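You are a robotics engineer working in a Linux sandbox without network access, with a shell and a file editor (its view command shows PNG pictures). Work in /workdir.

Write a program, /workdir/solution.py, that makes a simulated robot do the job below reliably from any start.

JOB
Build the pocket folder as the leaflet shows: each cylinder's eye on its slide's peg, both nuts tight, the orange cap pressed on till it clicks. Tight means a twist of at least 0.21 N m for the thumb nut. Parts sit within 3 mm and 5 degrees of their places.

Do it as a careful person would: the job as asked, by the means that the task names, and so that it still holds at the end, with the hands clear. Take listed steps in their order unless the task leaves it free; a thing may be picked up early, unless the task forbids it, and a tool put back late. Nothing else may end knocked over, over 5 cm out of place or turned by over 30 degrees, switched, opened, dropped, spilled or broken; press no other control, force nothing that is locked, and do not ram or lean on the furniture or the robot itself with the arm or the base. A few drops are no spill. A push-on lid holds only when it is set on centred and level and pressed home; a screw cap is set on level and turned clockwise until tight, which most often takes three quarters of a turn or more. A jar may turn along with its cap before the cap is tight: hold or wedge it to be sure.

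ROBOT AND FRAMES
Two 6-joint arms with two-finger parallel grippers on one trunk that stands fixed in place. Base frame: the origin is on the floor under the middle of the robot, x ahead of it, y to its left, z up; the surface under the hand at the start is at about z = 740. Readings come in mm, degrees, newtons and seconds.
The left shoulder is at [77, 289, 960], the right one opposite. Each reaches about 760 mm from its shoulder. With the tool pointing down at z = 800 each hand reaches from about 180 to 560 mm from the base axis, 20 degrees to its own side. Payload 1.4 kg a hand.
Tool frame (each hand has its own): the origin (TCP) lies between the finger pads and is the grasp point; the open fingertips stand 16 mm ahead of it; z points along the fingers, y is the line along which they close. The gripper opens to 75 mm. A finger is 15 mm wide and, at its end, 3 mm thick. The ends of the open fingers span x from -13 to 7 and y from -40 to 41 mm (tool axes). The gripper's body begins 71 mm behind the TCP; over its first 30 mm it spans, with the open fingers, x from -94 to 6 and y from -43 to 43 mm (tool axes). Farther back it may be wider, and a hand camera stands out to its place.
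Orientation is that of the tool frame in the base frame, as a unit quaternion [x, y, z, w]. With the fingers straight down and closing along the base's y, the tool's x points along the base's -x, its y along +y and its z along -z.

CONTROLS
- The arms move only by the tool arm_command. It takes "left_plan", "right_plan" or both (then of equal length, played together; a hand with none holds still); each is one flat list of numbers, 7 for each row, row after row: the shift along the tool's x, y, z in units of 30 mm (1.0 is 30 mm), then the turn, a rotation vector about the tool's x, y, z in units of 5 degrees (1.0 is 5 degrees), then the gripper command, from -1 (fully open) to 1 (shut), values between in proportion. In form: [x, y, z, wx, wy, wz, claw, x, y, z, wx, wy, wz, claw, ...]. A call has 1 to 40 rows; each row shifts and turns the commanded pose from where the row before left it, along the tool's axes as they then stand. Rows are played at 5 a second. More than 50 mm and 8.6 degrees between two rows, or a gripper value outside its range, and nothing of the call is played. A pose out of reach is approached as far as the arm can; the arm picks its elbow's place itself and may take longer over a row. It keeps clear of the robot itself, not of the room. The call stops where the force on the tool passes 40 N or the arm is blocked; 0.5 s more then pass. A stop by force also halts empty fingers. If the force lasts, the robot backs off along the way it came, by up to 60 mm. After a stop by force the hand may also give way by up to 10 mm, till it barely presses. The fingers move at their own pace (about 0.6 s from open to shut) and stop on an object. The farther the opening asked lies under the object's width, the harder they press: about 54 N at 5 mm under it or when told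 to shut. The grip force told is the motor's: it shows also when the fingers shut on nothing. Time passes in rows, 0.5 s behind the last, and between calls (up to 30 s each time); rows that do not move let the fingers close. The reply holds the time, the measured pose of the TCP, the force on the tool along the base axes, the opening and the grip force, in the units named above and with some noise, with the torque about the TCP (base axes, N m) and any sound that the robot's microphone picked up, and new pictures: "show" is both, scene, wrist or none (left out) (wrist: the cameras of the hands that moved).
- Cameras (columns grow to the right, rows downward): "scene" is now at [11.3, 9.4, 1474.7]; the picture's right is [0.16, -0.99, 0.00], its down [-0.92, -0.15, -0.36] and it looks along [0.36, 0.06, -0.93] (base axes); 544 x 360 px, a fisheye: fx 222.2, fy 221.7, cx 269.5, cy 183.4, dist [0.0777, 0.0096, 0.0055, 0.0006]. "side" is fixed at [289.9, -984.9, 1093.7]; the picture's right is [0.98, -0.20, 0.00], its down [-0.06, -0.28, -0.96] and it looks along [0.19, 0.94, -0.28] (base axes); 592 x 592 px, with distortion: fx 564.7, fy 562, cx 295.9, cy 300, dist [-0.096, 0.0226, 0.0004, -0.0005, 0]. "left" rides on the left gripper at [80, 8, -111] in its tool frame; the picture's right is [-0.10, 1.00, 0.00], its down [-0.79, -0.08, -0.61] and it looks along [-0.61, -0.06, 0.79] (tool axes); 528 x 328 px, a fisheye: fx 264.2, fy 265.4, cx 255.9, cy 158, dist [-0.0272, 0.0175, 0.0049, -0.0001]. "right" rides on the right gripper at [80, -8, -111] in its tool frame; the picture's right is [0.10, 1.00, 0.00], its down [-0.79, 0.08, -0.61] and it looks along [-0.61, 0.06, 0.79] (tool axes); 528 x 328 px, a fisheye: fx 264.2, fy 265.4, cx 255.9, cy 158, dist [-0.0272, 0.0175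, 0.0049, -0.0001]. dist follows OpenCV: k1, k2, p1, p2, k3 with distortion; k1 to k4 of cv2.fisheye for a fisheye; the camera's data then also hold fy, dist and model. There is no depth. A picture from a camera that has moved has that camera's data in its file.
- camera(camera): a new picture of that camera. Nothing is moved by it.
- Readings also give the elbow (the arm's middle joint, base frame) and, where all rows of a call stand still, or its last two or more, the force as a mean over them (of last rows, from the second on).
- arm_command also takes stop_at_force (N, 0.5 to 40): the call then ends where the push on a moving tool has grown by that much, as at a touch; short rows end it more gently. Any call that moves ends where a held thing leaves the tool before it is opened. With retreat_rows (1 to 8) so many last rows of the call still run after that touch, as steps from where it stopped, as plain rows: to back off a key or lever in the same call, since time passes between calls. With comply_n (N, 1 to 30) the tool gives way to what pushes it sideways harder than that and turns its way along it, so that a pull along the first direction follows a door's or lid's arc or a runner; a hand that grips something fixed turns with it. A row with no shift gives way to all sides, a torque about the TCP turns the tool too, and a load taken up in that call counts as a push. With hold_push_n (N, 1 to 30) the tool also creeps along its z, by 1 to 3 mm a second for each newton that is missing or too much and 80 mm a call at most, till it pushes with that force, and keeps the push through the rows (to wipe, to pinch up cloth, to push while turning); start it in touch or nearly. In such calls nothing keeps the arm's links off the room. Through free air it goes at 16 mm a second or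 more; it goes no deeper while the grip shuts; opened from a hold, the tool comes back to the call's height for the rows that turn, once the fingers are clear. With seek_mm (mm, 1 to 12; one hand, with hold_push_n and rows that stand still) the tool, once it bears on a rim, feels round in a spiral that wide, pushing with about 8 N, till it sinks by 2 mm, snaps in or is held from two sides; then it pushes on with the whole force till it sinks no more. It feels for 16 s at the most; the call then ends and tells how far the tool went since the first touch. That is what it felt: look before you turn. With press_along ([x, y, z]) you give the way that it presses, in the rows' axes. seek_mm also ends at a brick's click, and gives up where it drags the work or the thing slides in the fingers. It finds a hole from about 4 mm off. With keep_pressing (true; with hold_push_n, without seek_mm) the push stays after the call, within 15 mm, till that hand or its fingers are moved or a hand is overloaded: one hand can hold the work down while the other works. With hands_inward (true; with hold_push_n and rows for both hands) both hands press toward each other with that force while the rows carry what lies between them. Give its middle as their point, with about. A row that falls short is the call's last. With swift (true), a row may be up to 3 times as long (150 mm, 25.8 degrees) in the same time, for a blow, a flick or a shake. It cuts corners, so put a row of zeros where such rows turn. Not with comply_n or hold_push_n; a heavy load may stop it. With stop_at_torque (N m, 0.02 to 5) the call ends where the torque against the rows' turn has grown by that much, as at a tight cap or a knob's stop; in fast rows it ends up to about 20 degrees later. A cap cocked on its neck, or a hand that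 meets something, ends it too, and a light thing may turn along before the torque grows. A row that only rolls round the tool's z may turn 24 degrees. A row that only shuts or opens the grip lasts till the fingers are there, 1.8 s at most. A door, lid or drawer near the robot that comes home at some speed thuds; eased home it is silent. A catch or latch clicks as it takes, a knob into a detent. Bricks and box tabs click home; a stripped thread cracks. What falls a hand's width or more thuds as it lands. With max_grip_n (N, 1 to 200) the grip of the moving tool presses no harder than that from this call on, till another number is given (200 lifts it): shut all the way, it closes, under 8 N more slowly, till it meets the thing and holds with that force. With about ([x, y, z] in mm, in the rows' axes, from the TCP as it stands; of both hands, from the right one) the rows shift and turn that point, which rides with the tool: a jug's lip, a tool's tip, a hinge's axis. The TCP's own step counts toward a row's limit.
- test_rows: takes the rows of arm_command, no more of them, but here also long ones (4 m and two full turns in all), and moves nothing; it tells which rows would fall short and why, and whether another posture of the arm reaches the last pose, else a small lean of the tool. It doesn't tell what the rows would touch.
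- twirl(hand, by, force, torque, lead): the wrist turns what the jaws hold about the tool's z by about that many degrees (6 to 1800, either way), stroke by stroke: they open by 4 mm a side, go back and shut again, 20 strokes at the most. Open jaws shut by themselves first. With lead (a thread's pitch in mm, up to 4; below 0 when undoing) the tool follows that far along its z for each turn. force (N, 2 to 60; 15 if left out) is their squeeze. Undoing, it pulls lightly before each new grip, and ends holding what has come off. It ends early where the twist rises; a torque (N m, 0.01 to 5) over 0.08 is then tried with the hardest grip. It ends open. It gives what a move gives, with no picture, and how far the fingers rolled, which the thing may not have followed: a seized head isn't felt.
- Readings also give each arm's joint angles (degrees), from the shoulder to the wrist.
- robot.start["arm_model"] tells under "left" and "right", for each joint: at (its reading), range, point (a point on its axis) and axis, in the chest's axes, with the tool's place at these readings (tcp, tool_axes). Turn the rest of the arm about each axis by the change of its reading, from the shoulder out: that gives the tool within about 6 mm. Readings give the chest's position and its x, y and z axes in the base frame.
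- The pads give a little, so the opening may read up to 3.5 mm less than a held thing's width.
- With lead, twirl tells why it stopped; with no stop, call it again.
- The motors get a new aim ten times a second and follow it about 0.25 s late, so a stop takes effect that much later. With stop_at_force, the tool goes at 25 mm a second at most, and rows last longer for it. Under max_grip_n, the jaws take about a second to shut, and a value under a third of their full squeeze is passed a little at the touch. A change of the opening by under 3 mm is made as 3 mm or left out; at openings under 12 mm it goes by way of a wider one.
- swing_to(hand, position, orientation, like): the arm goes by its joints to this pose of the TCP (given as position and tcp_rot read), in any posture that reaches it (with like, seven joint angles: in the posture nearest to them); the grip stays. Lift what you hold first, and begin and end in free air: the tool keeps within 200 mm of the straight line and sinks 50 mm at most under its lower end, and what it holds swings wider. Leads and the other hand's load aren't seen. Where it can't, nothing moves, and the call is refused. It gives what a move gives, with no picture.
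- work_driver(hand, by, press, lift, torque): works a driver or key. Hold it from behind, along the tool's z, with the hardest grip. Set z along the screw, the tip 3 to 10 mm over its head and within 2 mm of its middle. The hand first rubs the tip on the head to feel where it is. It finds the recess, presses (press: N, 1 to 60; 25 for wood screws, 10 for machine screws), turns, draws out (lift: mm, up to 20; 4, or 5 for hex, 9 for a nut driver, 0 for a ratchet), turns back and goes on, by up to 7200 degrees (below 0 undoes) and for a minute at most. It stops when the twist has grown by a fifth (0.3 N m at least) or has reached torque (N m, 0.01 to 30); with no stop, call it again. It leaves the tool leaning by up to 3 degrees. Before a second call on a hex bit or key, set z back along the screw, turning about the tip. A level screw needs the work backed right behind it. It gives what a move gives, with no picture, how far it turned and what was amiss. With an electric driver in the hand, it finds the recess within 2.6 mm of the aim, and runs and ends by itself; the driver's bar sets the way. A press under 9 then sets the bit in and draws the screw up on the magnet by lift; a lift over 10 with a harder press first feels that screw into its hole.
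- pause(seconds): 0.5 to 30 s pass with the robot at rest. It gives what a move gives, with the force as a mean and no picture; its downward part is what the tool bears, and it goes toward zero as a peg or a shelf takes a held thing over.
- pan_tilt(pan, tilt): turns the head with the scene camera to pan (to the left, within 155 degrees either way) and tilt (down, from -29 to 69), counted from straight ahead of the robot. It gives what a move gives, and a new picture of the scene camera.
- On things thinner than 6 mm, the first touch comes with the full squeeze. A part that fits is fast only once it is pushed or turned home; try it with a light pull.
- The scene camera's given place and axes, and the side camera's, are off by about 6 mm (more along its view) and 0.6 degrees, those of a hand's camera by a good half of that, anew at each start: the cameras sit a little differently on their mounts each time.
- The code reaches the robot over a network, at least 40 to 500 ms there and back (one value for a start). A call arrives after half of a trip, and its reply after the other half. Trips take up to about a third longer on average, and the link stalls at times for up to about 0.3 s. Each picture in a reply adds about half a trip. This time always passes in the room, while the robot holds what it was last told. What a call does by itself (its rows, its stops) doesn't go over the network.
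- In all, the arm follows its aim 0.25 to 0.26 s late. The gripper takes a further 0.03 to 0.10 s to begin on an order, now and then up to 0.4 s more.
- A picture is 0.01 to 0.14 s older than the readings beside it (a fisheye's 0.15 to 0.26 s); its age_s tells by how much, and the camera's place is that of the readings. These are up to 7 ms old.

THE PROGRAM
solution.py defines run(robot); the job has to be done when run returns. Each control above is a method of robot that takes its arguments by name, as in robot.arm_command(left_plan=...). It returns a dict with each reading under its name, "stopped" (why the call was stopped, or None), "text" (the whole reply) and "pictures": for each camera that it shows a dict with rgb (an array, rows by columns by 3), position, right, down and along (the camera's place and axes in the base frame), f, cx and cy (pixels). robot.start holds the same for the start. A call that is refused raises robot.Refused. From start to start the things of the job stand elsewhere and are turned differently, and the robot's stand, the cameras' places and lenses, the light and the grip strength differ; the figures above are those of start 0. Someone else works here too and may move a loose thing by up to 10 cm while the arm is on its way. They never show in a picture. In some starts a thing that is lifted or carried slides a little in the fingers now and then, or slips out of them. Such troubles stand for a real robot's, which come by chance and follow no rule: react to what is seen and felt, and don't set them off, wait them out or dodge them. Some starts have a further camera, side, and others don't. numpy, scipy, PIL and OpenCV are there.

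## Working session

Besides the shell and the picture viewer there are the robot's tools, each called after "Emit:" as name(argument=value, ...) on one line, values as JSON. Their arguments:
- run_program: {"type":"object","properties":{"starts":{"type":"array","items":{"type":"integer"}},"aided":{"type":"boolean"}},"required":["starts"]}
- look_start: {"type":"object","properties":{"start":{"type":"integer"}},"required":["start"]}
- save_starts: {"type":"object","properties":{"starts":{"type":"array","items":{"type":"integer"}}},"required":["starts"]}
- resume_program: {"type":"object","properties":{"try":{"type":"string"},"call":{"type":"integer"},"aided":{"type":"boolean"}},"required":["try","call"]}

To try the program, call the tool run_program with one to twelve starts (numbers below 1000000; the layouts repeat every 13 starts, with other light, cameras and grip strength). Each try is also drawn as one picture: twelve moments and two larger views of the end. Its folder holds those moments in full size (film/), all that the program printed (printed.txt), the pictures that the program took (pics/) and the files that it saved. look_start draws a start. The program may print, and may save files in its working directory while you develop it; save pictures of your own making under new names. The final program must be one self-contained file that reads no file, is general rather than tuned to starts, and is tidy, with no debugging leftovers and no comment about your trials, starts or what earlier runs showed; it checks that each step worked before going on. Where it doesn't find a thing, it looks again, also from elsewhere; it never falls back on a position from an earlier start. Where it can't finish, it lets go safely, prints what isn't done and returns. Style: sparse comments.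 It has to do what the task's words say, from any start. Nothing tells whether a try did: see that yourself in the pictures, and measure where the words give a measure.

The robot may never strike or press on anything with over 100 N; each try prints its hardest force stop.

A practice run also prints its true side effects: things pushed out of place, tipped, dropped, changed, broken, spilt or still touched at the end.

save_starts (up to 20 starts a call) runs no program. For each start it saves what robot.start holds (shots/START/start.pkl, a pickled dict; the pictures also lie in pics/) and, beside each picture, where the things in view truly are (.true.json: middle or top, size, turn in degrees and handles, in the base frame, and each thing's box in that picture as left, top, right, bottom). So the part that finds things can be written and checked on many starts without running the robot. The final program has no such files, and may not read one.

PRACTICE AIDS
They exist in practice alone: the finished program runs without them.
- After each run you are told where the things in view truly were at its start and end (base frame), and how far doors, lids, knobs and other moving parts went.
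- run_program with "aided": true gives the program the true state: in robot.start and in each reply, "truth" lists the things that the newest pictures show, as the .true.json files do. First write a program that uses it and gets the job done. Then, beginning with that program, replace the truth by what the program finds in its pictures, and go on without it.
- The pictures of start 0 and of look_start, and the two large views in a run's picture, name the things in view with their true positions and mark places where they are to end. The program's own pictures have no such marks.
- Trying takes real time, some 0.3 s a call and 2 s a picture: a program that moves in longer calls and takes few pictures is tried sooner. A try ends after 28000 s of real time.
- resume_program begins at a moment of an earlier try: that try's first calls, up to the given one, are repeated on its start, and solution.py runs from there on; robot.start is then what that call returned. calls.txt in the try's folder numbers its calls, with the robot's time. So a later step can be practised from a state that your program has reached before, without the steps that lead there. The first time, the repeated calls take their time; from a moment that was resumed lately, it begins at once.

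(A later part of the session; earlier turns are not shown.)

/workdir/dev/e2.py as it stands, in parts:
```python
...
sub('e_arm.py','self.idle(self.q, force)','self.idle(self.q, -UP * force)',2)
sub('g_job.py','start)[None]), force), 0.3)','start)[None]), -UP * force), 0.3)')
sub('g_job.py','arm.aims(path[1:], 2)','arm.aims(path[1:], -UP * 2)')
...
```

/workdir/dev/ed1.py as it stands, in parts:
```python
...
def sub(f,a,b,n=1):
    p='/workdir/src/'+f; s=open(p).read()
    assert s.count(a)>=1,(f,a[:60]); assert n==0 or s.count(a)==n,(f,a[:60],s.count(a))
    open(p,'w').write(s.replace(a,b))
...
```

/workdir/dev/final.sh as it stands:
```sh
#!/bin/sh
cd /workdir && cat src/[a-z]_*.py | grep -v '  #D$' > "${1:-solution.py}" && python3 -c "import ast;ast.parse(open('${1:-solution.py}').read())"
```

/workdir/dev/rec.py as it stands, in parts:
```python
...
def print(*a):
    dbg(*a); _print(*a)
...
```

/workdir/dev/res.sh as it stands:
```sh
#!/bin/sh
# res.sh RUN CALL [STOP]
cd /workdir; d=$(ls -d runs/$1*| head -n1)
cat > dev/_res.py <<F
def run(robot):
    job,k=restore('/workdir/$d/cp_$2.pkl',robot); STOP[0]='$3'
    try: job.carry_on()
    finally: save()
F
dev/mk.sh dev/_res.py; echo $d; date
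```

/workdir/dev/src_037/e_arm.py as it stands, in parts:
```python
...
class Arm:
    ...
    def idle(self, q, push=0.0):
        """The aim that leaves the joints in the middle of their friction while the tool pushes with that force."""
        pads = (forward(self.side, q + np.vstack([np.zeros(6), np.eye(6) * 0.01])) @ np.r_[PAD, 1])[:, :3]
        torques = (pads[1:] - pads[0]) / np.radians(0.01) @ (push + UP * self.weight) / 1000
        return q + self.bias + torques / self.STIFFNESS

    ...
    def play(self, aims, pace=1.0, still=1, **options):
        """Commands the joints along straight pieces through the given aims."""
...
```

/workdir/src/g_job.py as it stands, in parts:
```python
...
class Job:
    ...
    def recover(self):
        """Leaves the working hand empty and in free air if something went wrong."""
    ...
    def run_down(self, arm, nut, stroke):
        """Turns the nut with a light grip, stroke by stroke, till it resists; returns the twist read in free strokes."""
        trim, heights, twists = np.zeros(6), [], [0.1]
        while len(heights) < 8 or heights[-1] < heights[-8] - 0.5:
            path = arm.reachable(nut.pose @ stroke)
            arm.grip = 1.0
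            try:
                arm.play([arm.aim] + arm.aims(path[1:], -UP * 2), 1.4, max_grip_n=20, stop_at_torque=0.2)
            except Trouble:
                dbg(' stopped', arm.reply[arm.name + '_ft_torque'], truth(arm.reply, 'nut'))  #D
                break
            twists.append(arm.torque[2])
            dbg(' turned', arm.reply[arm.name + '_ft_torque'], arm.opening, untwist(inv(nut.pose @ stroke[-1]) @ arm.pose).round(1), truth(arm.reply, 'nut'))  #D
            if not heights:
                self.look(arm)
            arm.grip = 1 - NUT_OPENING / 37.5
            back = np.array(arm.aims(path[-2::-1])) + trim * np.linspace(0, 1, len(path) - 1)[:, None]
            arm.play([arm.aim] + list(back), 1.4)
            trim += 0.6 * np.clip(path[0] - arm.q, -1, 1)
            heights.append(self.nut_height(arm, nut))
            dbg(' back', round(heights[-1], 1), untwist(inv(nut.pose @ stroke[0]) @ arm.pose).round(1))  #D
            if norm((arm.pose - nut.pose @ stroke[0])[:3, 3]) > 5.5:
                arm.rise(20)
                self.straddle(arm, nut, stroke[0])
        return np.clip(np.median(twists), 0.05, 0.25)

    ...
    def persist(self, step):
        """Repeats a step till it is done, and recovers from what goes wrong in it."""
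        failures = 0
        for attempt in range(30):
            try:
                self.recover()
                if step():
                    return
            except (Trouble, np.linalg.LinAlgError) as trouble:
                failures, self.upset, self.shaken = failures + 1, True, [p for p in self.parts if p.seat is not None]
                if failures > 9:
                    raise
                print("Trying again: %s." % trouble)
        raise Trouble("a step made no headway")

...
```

```bash
cd /workdir; cat > solution.py <<'E'
def show(tag, r):
    print(tag, *[l for l in r["text"].split("\n") if not l.startswith(("right", "chest", "head", "truth", "left_elbow", "left_finger"))], sep="\n   ")

def run(robot):
    show("start", robot.start)
    g = 1 - 44 / 37.5
    show("test zero", robot.test_rows(left_plan=[0, 0, 0, 0, 0, 0, g]))
    show("test small", robot.test_rows(left_plan=[0, 0, 0, 0, 0, -0.1, g]))
    show("zero open", robot.arm_command(left_plan=[0, 0, 0, 0, 0, 0, g] * 2))
    show("zero again", robot.arm_command(left_plan=[0, 0, 0, 0, 0, 0, g] * 2))
    show("small", robot.arm_command(left_plan=[0, 0, 0, 0, 0, -1, g] * 2))
E
```

```text
(no output)
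```

Emit:
resume_program(try="037_start102", call=766, aided=true)

```text
start 102: the program ran to its end; ended at 1587 s after 5 calls; force stops 0; side effects: pf bridge is still touched; picture: runs/039_start102/film.png
truly, at the start (base frame, mm): pocket template middle [312.0, 136.0, 750.0], turned -124.0 degrees; long folding slide middle [429.0, 387.0, 752.0], turned -178.0 degrees; air cylinder middle [592.0, -541.0, 757.0], turned -45.0 degrees; long folding slide middle [569.0, 372.0, 752.0], turned -140.0 degrees; air cylinder middle [477.0, 156.0, 757.0], turned 142.0 degrees; short folding slide middle [771.0, 203.0, 752.0], turned -175.0 degrees; air cylinder middle [442.0, -465.0, 757.0], turned -103.0 degrees; short folding slide middle [642.0, 234.0, 752.0], turned 99.0 degrees; air cylinder middle [610.0, -328.0, 757.0], turned -57.0 degrees; bridge bar middle [290.0, -489.0, 745.0], turned -104.0 degrees; spacer sleeve middle [329.0, -324.0, 751.0], turned -13.0 degrees; spacer sleeve middle [312.0, -208.0, 751.0], turned -43.0 degrees; thumb nut middle [651.0, -434.0, 747.0], turned 8.0 degrees; thumb nut middle [495.0, -329.0, 747.0], turned -61.0 degrees; size coding cap middle [560.0, -450.0, 752.0], turned -125.0 degrees
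truly, at the end (base frame, mm): pocket template middle [506.0, -71.0, 762.0], turned -90.0 degrees; long folding slide middle [491.0, 20.0, 764.0], turned 90.0 degrees; air cylinder middle [629.0, -134.0, 769.0], turned -26.0 degrees; long folding slide middle [491.0, -160.0, 764.0], turned -90.0 degrees; air cylinder middle [491.0, 68.0, 769.0], turned 91.0 degrees; short folding slide middle [585.0, -27.0, 764.0], turned 27.0 degrees; air cylinder middle [491.0, -208.0, 769.0], turned -90.0 degrees; short folding slide middle [585.0, -113.0, 764.0], turned -25.0 degrees; air cylinder middle [628.0, -6.0, 769.0], turned 26.0 degrees; bridge bar middle [545.0, -69.0, 778.0], turned -90.0 degrees; spacer sleeve middle [545.0, 28.0, 763.0], turned 65.0 degrees; spacer sleeve middle [545.0, -168.0, 763.0], turned 118.0 degrees; thumb nut middle [545.0, 28.0, 797.0], turned 17.0 degrees; thumb nut middle [545.0, -168.0, 791.0], turned 108.0 degrees; size coding cap middle [560.0, -450.0, 752.0], turned -125.0 degrees; leaflet middle [810.0, -107.0, 873.0], turned -95.0 degrees
start
   taken
test zero
   every row is in reach
test small
   every row is in reach
zero open
   clock: 1584.9
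   left_position: [544.7, 23.9, 814.5]
   left_tcp_rot: [0.637, 0.719, -0.174, 0.216]
   left_contact_force: [2.1, -1.1, 0.4]
   left_mean force: [1.75, -1.07, 0.43]
   left_ft_torque: [0.03, 0.04, 0.02]
   left_grip_width: 43.6
   left_joint angles: [25.5, 61.0, 0.0, 51.8, 47.4, 64.2, -53.1]
   left hand out of reach, approached as far as the arm can: row 1 (row 1: the arm can't take that pose from this posture; short by 0.0 mm and 3.0 degrees)
   left joints allow a turn about the tool's z of: [60.0, -170.0]
zero again
   clock: 1585.9
   left_position: [544.7, 23.9, 814.5]
   left_tcp_rot: [0.637, 0.719, -0.174, 0.216]
   left_contact_force: [2.0, -1.6, 1.2]
   left_mean force: [2.77, -1.41, 0.47]
   left_ft_torque: [-0.01, 0.0, 0.0]
   left_grip_width: 43.6
   left_joint angles: [25.5, 61.0, 0.0, 51.8, 47.4, 64.2, -53.1]
   left joints allow a turn about the tool's z of: [60.0, -170.0]
small
   clock: 1587.0
   left_position: [537.3, 30.5, 794.6]
   left_tcp_rot: [0.589, 0.76, -0.187, 0.201]
   left_contact_force: [-1.3, -0.2, -1.1]
   left_ft_torque: [0.05, 0.0, -0.08]
   left_grip_width: 43.6
   left_joint angles: [24.9, 61.3, 0.0, 55.8, 43.7, 64.1, -46.3]
   left joints allow a turn about the tool's z of: [70.0, -170.0]
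```

```bash
cd /workdir; cat > solution.py <<'E'
def show(tag, r):
    print(tag, *[l for l in r["text"].split("\n") if l.startswith(("clock", "left_pos", "left_joint", "left hand", "left_grip"))], sep="\n   ")

def run(robot):
    g = 1 - 44 / 37.5
    show("zero shut", robot.arm_command(left_plan=[0, 0, 0, 0, 0, 0, 1] * 2))
    show("tiny open", robot.arm_command(left_plan=[0, 0, 0, 0, 0, -0.05, g] * 3))
    show("zero again", robot.arm_command(left_plan=[0, 0, 0, 0, 0, 0, g] * 2))
    show("small", robot.arm_command(left_plan=[0, 0, 0, 0, 0, -1, g] * 2))
E
```

```text
(no output)
```

Emit:
resume_program(try="037_start102", call=766, aided=true)

```text
start 102: the program ran to its end; ended at 1588 s after 4 calls; force stops 0; side effects: pf bridge is still touched; picture: runs/040_start102/film.png
truly, at the start (base frame, mm): pocket template middle [312.0, 136.0, 750.0], turned -124.0 degrees; long folding slide middle [429.0, 387.0, 752.0], turned -178.0 degrees; air cylinder middle [592.0, -541.0, 757.0], turned -45.0 degrees; long folding slide middle [569.0, 372.0, 752.0], turned -140.0 degrees; air cylinder middle [477.0, 156.0, 757.0], turned 142.0 degrees; short folding slide middle [771.0, 203.0, 752.0], turned -175.0 degrees; air cylinder middle [442.0, -465.0, 757.0], turned -103.0 degrees; short folding slide middle [642.0, 234.0, 752.0], turned 99.0 degrees; air cylinder middle [610.0, -328.0, 757.0], turned -57.0 degrees; bridge bar middle [290.0, -489.0, 745.0], turned -104.0 degrees; spacer sleeve middle [329.0, -324.0, 751.0], turned -13.0 degrees; spacer sleeve middle [312.0, -208.0, 751.0], turned -43.0 degrees; thumb nut middle [651.0, -434.0, 747.0], turned 8.0 degrees; thumb nut middle [495.0, -329.0, 747.0], turned -61.0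 degrees; size coding cap middle [560.0, -450.0, 752.0], turned -125.0 degrees
truly, at the end (base frame, mm): pocket template middle [506.0, -71.0, 762.0], turned -90.0 degrees; long folding slide middle [491.0, 20.0, 764.0], turned 90.0 degrees; air cylinder middle [629.0, -134.0, 769.0], turned -26.0 degrees; long folding slide middle [491.0, -160.0, 764.0], turned -90.0 degrees; air cylinder middle [491.0, 68.0, 769.0], turned 91.0 degrees; short folding slide middle [585.0, -27.0, 764.0], turned 27.0 degrees; air cylinder middle [491.0, -208.0, 769.0], turned -90.0 degrees; short folding slide middle [585.0, -113.0, 764.0], turned -25.0 degrees; air cylinder middle [628.0, -6.0, 769.0], turned 26.0 degrees; bridge bar middle [545.0, -69.0, 778.0], turned -90.0 degrees; spacer sleeve middle [545.0, 28.0, 763.0], turned 65.0 degrees; spacer sleeve middle [545.0, -168.0, 763.0], turned 118.0 degrees; thumb nut middle [545.0, 28.0, 797.0], turned 17.0 degrees; thumb nut middle [545.0, -168.0, 791.0], turned 108.0 degrees; size coding cap middle [560.0, -450.0, 752.0], turned -125.0 degrees; leaflet middle [810.0, -107.0, 873.0], turned -95.0 degrees
zero shut
   clock: 1584.2
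   left_position: [544.2, 24.9, 813.3]
   left_grip_width: 26.6
   left_joint angles: [25.4, 61.0, 0.0, 52.0, 47.3, 64.1, -53.2]
tiny open
   clock: 1585.8
   left_position: [536.5, 28.4, 806.6]
   left_grip_width: 43.6
   left_joint angles: [25.4, 62.2, 0.0, 50.7, 50.1, 64.0, -53.2]
zero again
   clock: 1586.9
   left_position: [536.5, 28.5, 806.7]
   left_grip_width: 43.6
   left_joint angles: [25.4, 62.2, 0.0, 50.7, 50.2, 64.0, -53.2]
small
   clock: 1588.0
   left_position: [539.5, 28.0, 806.8]
   left_grip_width: 43.6
   left_joint angles: [24.9, 64.5, 0.0, 46.2, 52.1, 64.0, -45.9]
```

```bash
cd /workdir; ls runs/034_start37/ runs/034_start38 | head -80 | tr '\n' ' '; echo; grep -n "CHECKPOINT" runs/034_start37/dbg.txt | tail -5; grep -n "CHECKPOINT" runs/034_start38/dbg.txt | tail -5; awk '/CHECKPOINT 660/,0' runs/034_start37/dbg.txt | grep -v "look\|poise" | cut -c1-200 | head -80
```

```text
runs/034_start37/: calls.txt cp_106.pkl cp_157.pkl cp_223.pkl cp_305.pkl cp_331.pkl cp_34.pkl cp_367.pkl cp_403.pkl cp_431.pkl cp_465.pkl cp_525.pkl cp_585.pkl cp_59.pkl cp_611.pkl cp_660.pkl cp_777.pkl cp_853.pkl dbg.txt film.png printed.txt solution.py  runs/034_start38: calls.txt cp_111.pkl cp_162.pkl cp_192.pkl cp_240.pkl cp_267.pkl cp_293.pkl cp_320.pkl cp_34.pkl cp_362.pkl cp_395.pkl cp_477.pkl cp_510.pkl cp_540.pkl cp_600.pkl cp_689.pkl cp_777.pkl cp_79.pkl dbg.txt film.png printed.txt solution.py 
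430:CHECKPOINT 585 before nut 1131s
448:CHECKPOINT 611 before nut 1183s
476:CHECKPOINT 660 tighten nut 1285s
569:CHECKPOINT 777 tighten nut 1604s
631:CHECKPOINT 853 before cap 1858s
351:CHECKPOINT 510 before nut 876s
372:CHECKPOINT 540 before nut 940s
404:CHECKPOINT 600 tighten nut 1069s
473:CHECKPOINT 689 tighten nut 1317s
547:CHECKPOINT 777 before cap 1571s
CHECKPOINT 660 tighten nut 1285s
STROKE left 112 29.999999999999993
 straddle [-0.47 -1.11 -0.14  0.03  0.15 -0.13]
 turned [0.04, 0.09, 0.09] 27.3 [ 4.  -2.6  7.2  0.   0.7 -1. ] [(545, 28, 797, -113, 0)]
  !! 669 arm_command None ["left hand out of reach, approached as far as the arm can: row 1 (row 1: the arm can't take that pose from this posture; "]
Trying again: the left arm fell short: out of reach.
STROKE left 112 29.999999999999993
 straddle [-1.43 -2.15 -0.7   0.46  0.08  0.14]
 turned [0.13, 0.06, 0.13] 26.5 [-0.6 -2.3  3.3 -0.1  0.4 -1.3] [(545, 28, 796, 140, 0)]
 back 4.6 [-0.5 -0.4 -1.6  0.  -0.3  0.6]
 turned [0.11, 0.2, 0.12] 26.9 [ 0.2 -2.4  1.2 -0.1  0.6 -1.4] [(545, 28, 796, 27, 0)]
 back 4.4 [ 0.1 -0.6 -1.3  0.1  0.1  0.2]
 turned [0.1, 0.09, 0.1] 27.1 [-1.  -2.1  0.6 -0.   0.6 -1.2] [(545, 28, 796, -85, 0)]
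 back 4.2 [0.4 0.3 0.7 0.1 0.1 0. ]
 turned [0.11, 0.05, 0.13] 26.9 [-0.3 -2.   2.7  0.1  0.8 -0.9] [(545, 28, 795, 164, 0)]
 back 5.0 [-0.3 -0.2 -0.5  0.2  0.2 -0.1]
 turned [0.14, 0.07, 0.09] 26.5 [-0.4 -2.1  1.6 -0.4  1.  -1.1] [(545, 28, 795, 52, 0)]
 back 4.8 [-0.1 -0.2  0.9 -0.2  0.1 -0. ]
 turned [0.08, 0.13, 0.12] 26.9 [ 0.1 -2.1  2.6 -0.3  0.9 -1.3] [(545, 28, 795, -61, 0)]
 back 4.5 [-1.2 -1.6  0.4  0.2 -0.   0.1]
 turned [0.1, 0.07, 0.09] 27.3 [-0.1 -2.1  2.5 -0.4  1.1 -1.2] [(545, 28, 794, -172, 0)]
 back 4.2 [-0.6 -0.1 -0.6  0.2 -0.1 -0. ]
 turned [0.08, 0.03, 0.12] 26.9 [-0.3 -2.1  1.  -0.4  0.9 -0.8] [(545, 28, 794, 77, 0)]
  !! 704 arm_command None ["left hand out of reach, approached as far as the arm can: row 1 (row 1: the arm can't take that pose from this posture; "]
Trying again: the left arm fell short: out of reach.
STROKE left 112 29.999999999999993
 straddle [-5.38 -2.03 -6.23  0.43 -0.48 -0.26]
 straddle [-2.28 -1.12 -1.17 -0.01 -0.38  0.14]
 turned [0.11, -0.01, 0.07] 26.9 [-2.6 -1.6  0.6  0.2  0.1 -0.8] [(545, 28, 794, -35, 0)]
 back 3.7 [-3.1 -1.3  0.3  0.4  0.2  0.5]
 turned [0.09, 0.1, 0.12] 27.1 [-1.2 -1.5  2.3  0.   0.6 -1.2] [(545, 28, 793, -147, 0)]
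 back 3.1 [-1.5 -1.3 -0.7  0.1 -0.   0.3]
 turned [0.01, -0.04, 0.12] 27.1 [-0.7 -1.8  1.3 -0.1  0.5 -1. ] [(545, 28, 793, 102, 0)]
 back 2.7 [-0.9 -0.4 -0.5  0.2 -0.1  0.1]
 turned [-0.02, -0.13, 0.17] 26.7 [-0.1 -1.9  1.3  0.   0.5 -0.7] [(545, 28, 793, -10, 0)]
 back 2.2 [-0.1 -0.4  0.   0.1  0.1  0.1]
 turned [0.13, 0.12, 0.07] 26.9 [-0.1 -1.6  0.7  0.1  0.9 -1.4] [(545, 28, 793, -123, 0)]
 back 1.9 [ 0.1 -0.6 -0.3  0.  -0.   0.1]
 turned [0.11, 0.03, 0.09] 27.1 [ 0.2 -1.7  1.1  0.   0.7 -1.2] [(545, 28, 792, 124, 0)]
 back 0.8 [-0.6 -0.4 -0.8  0.1 -0.2 -0.4]
 turned [0.1, 0.0, 0.13] 27.1 [-0.4 -1.4  0.8  0.4  0.7 -1.2] [(545, 28, 792, 13, 0)]
 back 1.1 [-0.7 -0.2  0.8 -0.   0.1 -0. ]
 turned [0.17, -0.04, 0.08] 26.7 [ 1.  -1.7  3.5  0.2  0.9 -0.6] [(545, 28, 792, -99, 0)]
 back 0.9 [ 0.2  0.2 -0.8  0.1  0.  -0.2]
 turned [0.12, 0.1, 0.13] 26.9 [ 1.  -1.7  0.1 -0.1  1.  -1.6] [(545, 28, 791, 148, 0)]
 back 0.6 [-2.3 -0.2  0.3  0.2 -0.1  0.2]
 turned [0.11, 0.08, 0.13] 27.3 [-0.7 -1.8  1.3  0.1  0.6 -1.2] [(545, 28, 791, 36, 0)]
 back 0.3 [ 0.2 -2.5 -1.8  0.3  0.   0.1]
  !! 750 arm_command stopped in row 6 (left hand): the torque grew by the amount asked; the commanded pose is now the measured one []
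 stopped [0.11, -0.06, -0.37] [(545, 28, 791, 18, 0)]
 straddle [ 1.28  0.77  0.51 -0.15  0.32 -0.17]
 twist 2.0 [0.01, -0.06, 0.33] [-0.1 -0.3  0.1 -0.2 -0.7 -1.8] [(545, 28, 791, 19, 0)]
 twist 3.5 [-0.22, -0.06, 0.36] [-0.1 -0.6  0.6 -0.6 -0.9 -2.3] [(545, 28, 791, 18, 0)]
 twist 5.0 [-0.01, 0.13, 0.38] [-0.1 -0.6  0.5 -0.6 -0.9 -2.5] [(545, 28, 791, 16, 0)]
 twist 6.5 [-0.23, -0.01, 0.4] [-0.1 -0.7  0.9 -1.  -1.  -2.5] [(545, 28, 791, 15, 0)]
 twist 8.0 [-0.08, -0.04, 0.39] [-0.1 -0.8  1.1 -1.2 -0.9 -2.5] [(545, 28, 791, 14, 0)]
 twist 9.5 [-0.08, 0.01, 0.44] [-0.2 -0.5  0.4 -0.5 -1.2 -2.6] [(545, 28, 791, 12, 0)]
 twist 11.0 [-0.05, -0.07, 0.44] [-0.2 -0.6  0.6 -0.8 -1.2 -2.5] [(545, 28, 791, 11, 0)]
 twist 12.5 [0.02, -0.06, 0.42] [-0.2 -0.7  0.8 -1.  -1.3 -2.7] [(545, 28, 791, 10, 0)]
 twist 14.0 [0.08, -0.01, 0.51] [-0.2 -0.8  1.  -1.2 -1.4 -2.7] [(545, 28, 791, 8, 0)]
 twist 15.5 [0.08, -0.06, 0.53] [-0.3 -0.8  1.2 -1.4 -1.6 -2.9] [(545, 28, 791, 7, 0)]
Nut tight at about 0.39 N m.
CHECKPOINT 777 tighten nut 1604s
STROKE right 176 14.999999999999996
 straddle [-2.16 -0.88 -2.81  0.21 -0.11 -0.17]
 straddle [ 0.43  0.14 -0.71  0.08 -0.06 -0.02]
 turned [0.06, 0.14, 0.09] 27.1 [ 1.1 -0.1  0.5  0.1  0.4 -0.7] [(545, -168, 796, 104, 0)]
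 back 5.3 [-3.2  1.9 -0.6 -0.5 -0.2  0.8]
 turned [-0.04, 0.1, 0.08] 27.1 [-4.  -0.3  0.9 -0.  -0.7 -0.7] [(545, -168, 796, -72, 0)]
 back 4.8 [-1.8  0.4 -0.4 -0.  -0.   0.2]
 turned [0.13, -0.06, 0.12] 27.1 [-2.1 -0.2  1.   0.4 -0.4 -0.2] [(545, -168, 795, 112, 0)]
 back 4.3 [-1.7  0.1 -1.3 -0.2  0.   0.2]
 turned [0.01, 0.13, 0.09] 26.9 [-0.3 -0.1 -0.4 -0.2 -0.3 -0.9] [(545, -168, 795, -63, 0)]
 back 3.8 [-0.7  1.2  0.3  0.   0.2  0. ]
 turned [0.03, 0.21, 0.1] 26.5 [ 0.4 -0.1  0.6  0.1 -0.2 -0.5] [(545, -168, 794, 121, 0)]
 back 3.3 [-1.3 -0.8  0.4 -0.1  0.1 -0. ]
 turned [0.11, 0.11, 0.11] 26.5 [ 0.5  0.1  1.7  0.3 -0.2 -0.4] [(545, -168, 794, -56, 0)]
 back 2.9 [-1.5 -0.9  1.   0.   0.1 -0.4]
 turned [0.12, 0.23, 0.09] 26.7 [-0.  -0.3  1.3 -0.1 -0.4 -0.8] [(545, -168, 793, 127, 0)]
 back 2.3 [-2.8 -1.  -0.7  0.   0.1 -0.4]
```

```bash
cd /workdir/dev; python3 - <<'E'
from ed1 import *
sub('g_job.py',"arm.play([arm.aim] + list(back), 1.4)","arm.play([arm.idle(arm.q)] + list(back), 1.4)")
sub('g_job.py',"""        for attempt in range(30):
            try:
                self.recover()""","""        for attempt in range(45):
            try:
                self.recover()""")
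sub('g_job.py',"if failures > 9:","if failures > 19:")
sub('../dev/rec.py',"l[:120]","l[:220]")
E
cd ..; dev/res.sh 034_start37 660 cap; sed -i "s/STOP\[0\]='cap'/STOP[0]=None/" solution.py; tail -4 solution.py
```

```text
runs/034_start37
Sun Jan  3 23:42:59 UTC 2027
def run(robot):
    job,k=restore('/workdir/runs/034_start37/cp_660.pkl',robot); STOP[0]=None
    try: job.carry_on()
    finally: save()
```

Emit:
resume_program(try="034_start37", call=660, aided=true)

```text
start 37: the program ran to its end; ended at 1843 s after 191 calls; force stops 0; side effects: none; picture: runs/041_start37/film.png
truly, at the start (base frame, mm): pocket template middle [312.0, 136.0, 750.0], turned -124.0 degrees; long folding slide middle [429.0, 387.0, 752.0], turned -178.0 degrees; air cylinder middle [592.0, -541.0, 757.0], turned -45.0 degrees; long folding slide middle [569.0, 372.0, 752.0], turned -140.0 degrees; air cylinder middle [477.0, 156.0, 757.0], turned 142.0 degrees; short folding slide middle [771.0, 203.0, 752.0], turned -175.0 degrees; air cylinder middle [442.0, -465.0, 757.0], turned -103.0 degrees; short folding slide middle [642.0, 234.0, 752.0], turned 99.0 degrees; air cylinder middle [610.0, -328.0, 757.0], turned -57.0 degrees; bridge bar middle [290.0, -489.0, 745.0], turned -104.0 degrees; spacer sleeve middle [329.0, -324.0, 751.0], turned -13.0 degrees; spacer sleeve middle [312.0, -208.0, 751.0], turned -43.0 degrees; thumb nut middle [651.0, -434.0, 747.0], turned 8.0 degrees; thumb nut middle [495.0, -329.0, 747.0], turned -61.0 degrees; size coding cap middle [560.0, -450.0, 752.0], turned -125.0 degrees
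truly, at the end (base frame, mm): pocket template middle [507.0, -70.0, 762.0], turned -90.0 degrees; long folding slide middle [491.0, 20.0, 764.0], turned 90.0 degrees; air cylinder middle [628.0, -134.0, 769.0], turned -25.0 degrees; long folding slide middle [491.0, -161.0, 764.0], turned -90.0 degrees; air cylinder middle [491.0, 68.0, 769.0], turned 90.0 degrees; short folding slide middle [586.0, -114.0, 764.0], turned -25.0 degrees; air cylinder middle [491.0, -207.0, 769.0], turned -91.0 degrees; short folding slide middle [586.0, -27.0, 764.0], turned 26.0 degrees; air cylinder middle [628.0, -6.0, 769.0], turned 26.0 degrees; bridge bar middle [545.0, -70.0, 778.0], turned -90.0 degrees; spacer sleeve middle [545.0, 28.0, 763.0], turned 75.0 degrees; spacer sleeve middle [545.0, -168.0, 763.0], turned 115.0 degrees; thumb nut middle [545.0, 28.0, 791.0], turned 9.0 degrees; thumb nut middle [545.0, -168.0, 791.0], turned -72.0 degrees; size coding cap middle [443.0, -205.0, 764.0], turned 54.0 degrees; leaflet middle [810.0, -107.0, 873.0], turned -95.0 degrees
Nut tight at about 0.39 N m.
Nut tight at about 0.40 N m.
```

```bash
cd /workdir; grep -v "look\|poise\|twist" runs/041_start37/dbg.txt | cut -c1-150 | head -90
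```

```text
CHECKPOINT 660 before cap 0s
STROKE left 112 29.999999999999993
 straddle [-0.23 -0.35 -1.57 -0.03  0.05 -0.15]
 turned [0.09, 0.09, 0.09] 27.3 [-1.7 -2.   1.1  0.3  0.3 -0.6] [(545, 28, 797, -114, 0)]
 back 5.0 [-1.3 -0.2 -0.5  0.1 -0.1  0.6]
 turned [0.08, 0.04, 0.1] 26.7 [-1.  -2.2  1.3  0.4  0.2 -0.5] [(545, 28, 796, 136, 0)]
 back 4.6 [-1.   0.5  0.1 -0.1 -0.1  0.2]
 turned [0.12, 0.08, 0.07] 26.5 [-1.2 -2.3  1.   0.2  0.5 -0.6] [(545, 28, 796, 23, 0)]
 back 5.4 [ 1.2 -0.7  0.   0.3  0.2  0. ]
 turned [0.1, 0.1, 0.07] 27.1 [ 0.7 -2.3  1.8  0.   0.9 -1.3] [(545, 28, 796, -88, 0)]
 back 4.2 [-0.3 -0.7 -1.1 -0.2 -0.1  0.2]
 turned [0.09, 0.05, 0.1] 27.1 [ 0.  -2.1  0.5 -0.1  0.4 -1. ] [(545, 28, 795, 160, 0)]
 back 5.1 [-0.6 -0.1  0.6  0.4  0.2 -0. ]
 turned [0.15, 0.02, 0.11] 26.7 [ 0.3 -2.1  2.6 -0.   1.  -0.9] [(545, 28, 795, 49, 0)]
 back 3.4 [-0.8 -0.  -1.1 -0.2 -0.2  0.1]
 turned [0.05, 0.03, 0.09] 26.7 [-0.4 -2.3  0.2 -0.2  0.3 -0.9] [(545, 28, 795, -64, 0)]
 back 4.1 [-0.2  0.5  1.1  0.1 -0.  -0. ]
 turned [0.06, 0.07, 0.09] 27.1 [ 0.5 -2.1  2.2 -0.1  0.8 -1. ] [(545, 28, 794, -176, 0)]
 back 4.1 [-0.3 -0.6  0.   0.1 -0.1 -0.2]
 turned [0.07, 0.09, 0.14] 27.1 [ 0.2 -2.1  1.4 -0.3  0.9 -1.3] [(545, 28, 794, 73, 0)]
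 back 4.0 [-0.9 -0.1 -0.2  0.1  0.1  0.1]
 turned [0.14, 0.14, 0.11] 26.5 [-0.4 -2.2  1.6 -0.4  0.8 -0.9] [(545, 28, 794, -38, 0)]
 back 3.4 [-0.5  0.2 -0.3  0.1 -0.1 -0. ]
 turned [0.07, -0.08, 0.07] 26.9 [ 0.6 -2.3  1.5  0.2  0.8 -0.5] [(545, 28, 793, -152, 0)]
 back 2.8 [-0.5 -0.7  0.2  0.2 -0.1  0. ]
 turned [0.12, 0.05, 0.12] 27.1 [-0.1 -2.2  0.8 -0.1  0.7 -0.9] [(545, 28, 793, 97, 0)]
 back 1.5 [-0.8 -0.8 -1.8 -0.1 -0.2 -0.1]
 turned [0.08, 0.08, 0.09] 26.7 [-0.  -2.1 -0.2 -0.1  0.5 -1.1] [(545, 28, 793, -13, 0)]
 back 2.1 [ 0.7  0.8  0.4 -0.2  0.2 -0.3]
 turned [0.14, 0.11, 0.12] 26.7 [-0.  -2.2  1.  -0.3  0.6 -1.2] [(545, 28, 793, -126, 0)]
 back 1.9 [-1.2 -0.7  0.1  0.3 -0.1  0.4]
 turned [0.09, 0.09, 0.13] 27.1 [-1.2 -2.   1.4 -0.1  0.4 -1.3] [(545, 28, 792, 124, 0)]
 back 0.7 [-1.3 -0.8 -1.   0.1 -0.1 -0.1]
 turned [0.06, -0.02, 0.13] 27.1 [-1.4 -2.   0.3  0.2  0.2 -0.9] [(545, 28, 792, 12, 0)]
 back 1.2 [-0.7 -0.1 -0.2  0.2  0.1  0. ]
 turned [0.09, 0.1, 0.14] 26.5 [-0.9 -2.2  1.3 -0.1  0.5 -1.1] [(545, 28, 792, -99, 0)]
 back 0.2 [ 0.1  0.7 -1.4  0.1 -0.1 -0.1]
 turned [0.08, 0.12, 0.12] 26.9 [-0.3 -2.3 -0.2  0.1  0.3 -0.9] [(545, 28, 791, 148, 0)]
 back 0.3 [-0.3  0.4  1.5 -0.2 -0.1  0.2]
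 turned [0.08, 0.07, 0.1] 27.1 [ 0.9 -2.3  1.2 -0.1 -0.  -0.6] [(545, 28, 791, 35, 0)]
 back -0.0 [ 0.  -0.1 -0.   0.2  0.1  0.1]
  !! 725 arm_command stopped in row 6 (left hand): the torque grew by the amount asked; the commanded pose is now the measured one []
 stopped [0.13, -0.06, -0.31] [(545, 28, 791, 18, 0)]
 straddle [-0.92 -0.01  1.38 -0.25  0.29 -0.12]
Nut tight at about 0.39 N m.
CHECKPOINT 749 before cap 1547s
STROKE right 176 14.999999999999996
 straddle [ 0.03 -0.08 -1.22  0.    0.08  0.06]
 turned [0.08, -0.05, 0.12] 27.1 [ 0.5 -0.1  3.5  0.1  0.1 -0.8] [(545, -168, 796, 104, 0)]
 back 5.3 [-2.4  1.2 -0.3 -0.3 -0.4  1.1]
 turned [-0.01, 0.1, 0.09] 27.3 [-1.6  0.5  0.7 -0.  -0.6 -0.3] [(545, -168, 796, -72, 0)]
 back 4.7 [-1.9  0.1 -0.7  0.1 -0.   0.2]
 turned [0.09, 0.09, 0.11] 27.1 [-2.6  0.1  0.6  0.  -0.3 -0.6] [(545, -168, 795, 113, 0)]
 back 4.3 [-1.1  0.4 -0.3 -0.1 -0.   0.3]
 turned [0.02, 0.1, 0.1] 26.9 [-0.5 -0.   0.2  0.  -0.1 -0.9] [(545, -168, 795, -62, 0)]
 back 3.8 [-0.4  0.7  0.2 -0.2  0.2  0.1]
 turned [0.12, 0.06, 0.12] 26.5 [-0.1  0.3  0.2  0.1  0.1 -0.8] [(545, -168, 794, 122, 0)]
 back 3.3 [-1.5 -1.1 -1.1  0.   0.1 -0.3]
 turned [0.06, 0.15, 0.1] 26.5 [-0.7  0.5  0.1  0.1 -0.1 -0. ] [(545, -168, 794, -55, 0)]
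 back 2.8 [-1.1 -0.6 -1.   0.   0.  -0.1]
 turned [0.07, 0.13, 0.08] 26.7 [-0.7  0.1 -0.4  0.2  0.  -1.1] [(545, -168, 793, 128, 0)]
 back 2.3 [-0.2 -0.2 -0.4  0.2  0.2  0. ]
 turned [0.15, -0.15, 0.07] 26.9 [ 0.3  0.   0.6  0.4  0.1 -0. ] [(545, -168, 793, -50, 0)]
 back 1.7 [-0.9  0.1  0.6 -0.1  0.   0. ]
 turned [0.07, 0.14, 0.13] 27.1 [-0.7  0.3  0.3  0.1 -0.2 -0.8] [(545, -168, 792, 133, 0)]
 back 1.2 [-1.2  0.8 -0.2 -0.   0.1  0. ]
 turned [0.09, 0.11, 0.09] 27.1 [-0.6 -0.2  0.5  0.3 -0.2 -0.8] [(545, -168, 792, -44, 0)]
 back 0.8 [-1.  -0.3 -0.7 -0.   0.2 -0.2]
 turned [0.03, 0.18, 0.09] 27.1 [-0.3 -0.  -0.2 -0.  -0.1 -0.4] [(545, -168, 792, 139, 0)]
 back 0.3 [-1.1 -0.4  0.7  0.2  0.  -0.2]
 turned [0.02, 0.14, 0.11] 27.1 [-0.4  0.1  0.8  0.1 -0.3 -0.8] [(545, -168, 791, -36, 0)]
 back -0.1 [-1.3  0.3 -1.2 -0.1  0.1 -0.2]
  !! 795 arm_command stopped in row 7 (right hand): the torque grew by the amount asked; the commanded pose is now the measured one []
 stopped [0.01, -0.11, -0.3] [(545, -168, 791, -60, 0)]
 straddle [-1.4  -1.98 -0.35  0.07 -0.05  0.16]
Nut tight at about 0.40 N m.
CHECKPOINT 821 before cap 1788s
PLAN cap [ 562.81 -448.27  752.02] 1.6 right True 15.0 19.6 [ -8.  66.  57.  54. 104. -98.] [ -0.  40. 105.  34.  73.  91.]
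 down [-0.22 -0.87 -1.35  0.13  0.14  0.23] 1.2517465401945174
 shut 18.7 [-0.05  0.08 -1.6   0.18  0.28  0.22]
 lined 0.52 [-3.74  0.16  8.04  0.23  1.53  0.04]
 sink [ 1.54 -0.06  4.66  0.13 -0.09  0.07]
 touch -0j [ 0.12 -0.31  1.85  0.36  0.02  0.08] [-1.5, -0.5, 7.0]
 sound [ 0.12 -0.31  1.85] 1.2 -7.8 in
 press 9 [0.1, 1.3, 10.4]
 press 13 [-1.8, 1.1, 15.2]
 press 17 [0.8, 0.2, 18.6]
  !! 845 arm_command None ['heard: snap']
 press 21 [-1.4, -0.1, 23.3]
SEATED cap True True [-0.1  -0.38  1.48  0.32 -0.1   0.  ] [(443, -205, 764, 54, 0)]
```

```bash
cd /workdir; dev/final.sh; cp solution.py dev/final_042.py; rm -rf dev/src_042; cp -r src dev/src_042; diff dev/final_037.py solution.py; grep -n "dbg\|truth\|pickle\|open(" solution.py | grep -v "def open\|\.open("
```

```text
1790c1790
<             arm.play([arm.aim] + list(back), 1.4)
---
>             arm.play([arm.idle(arm.q)] + list(back), 1.4)
1886c1886
<         for attempt in range(30):
---
>         for attempt in range(45):
1893c1893
<                 if failures > 9:
---
>                 if failures > 19:
```

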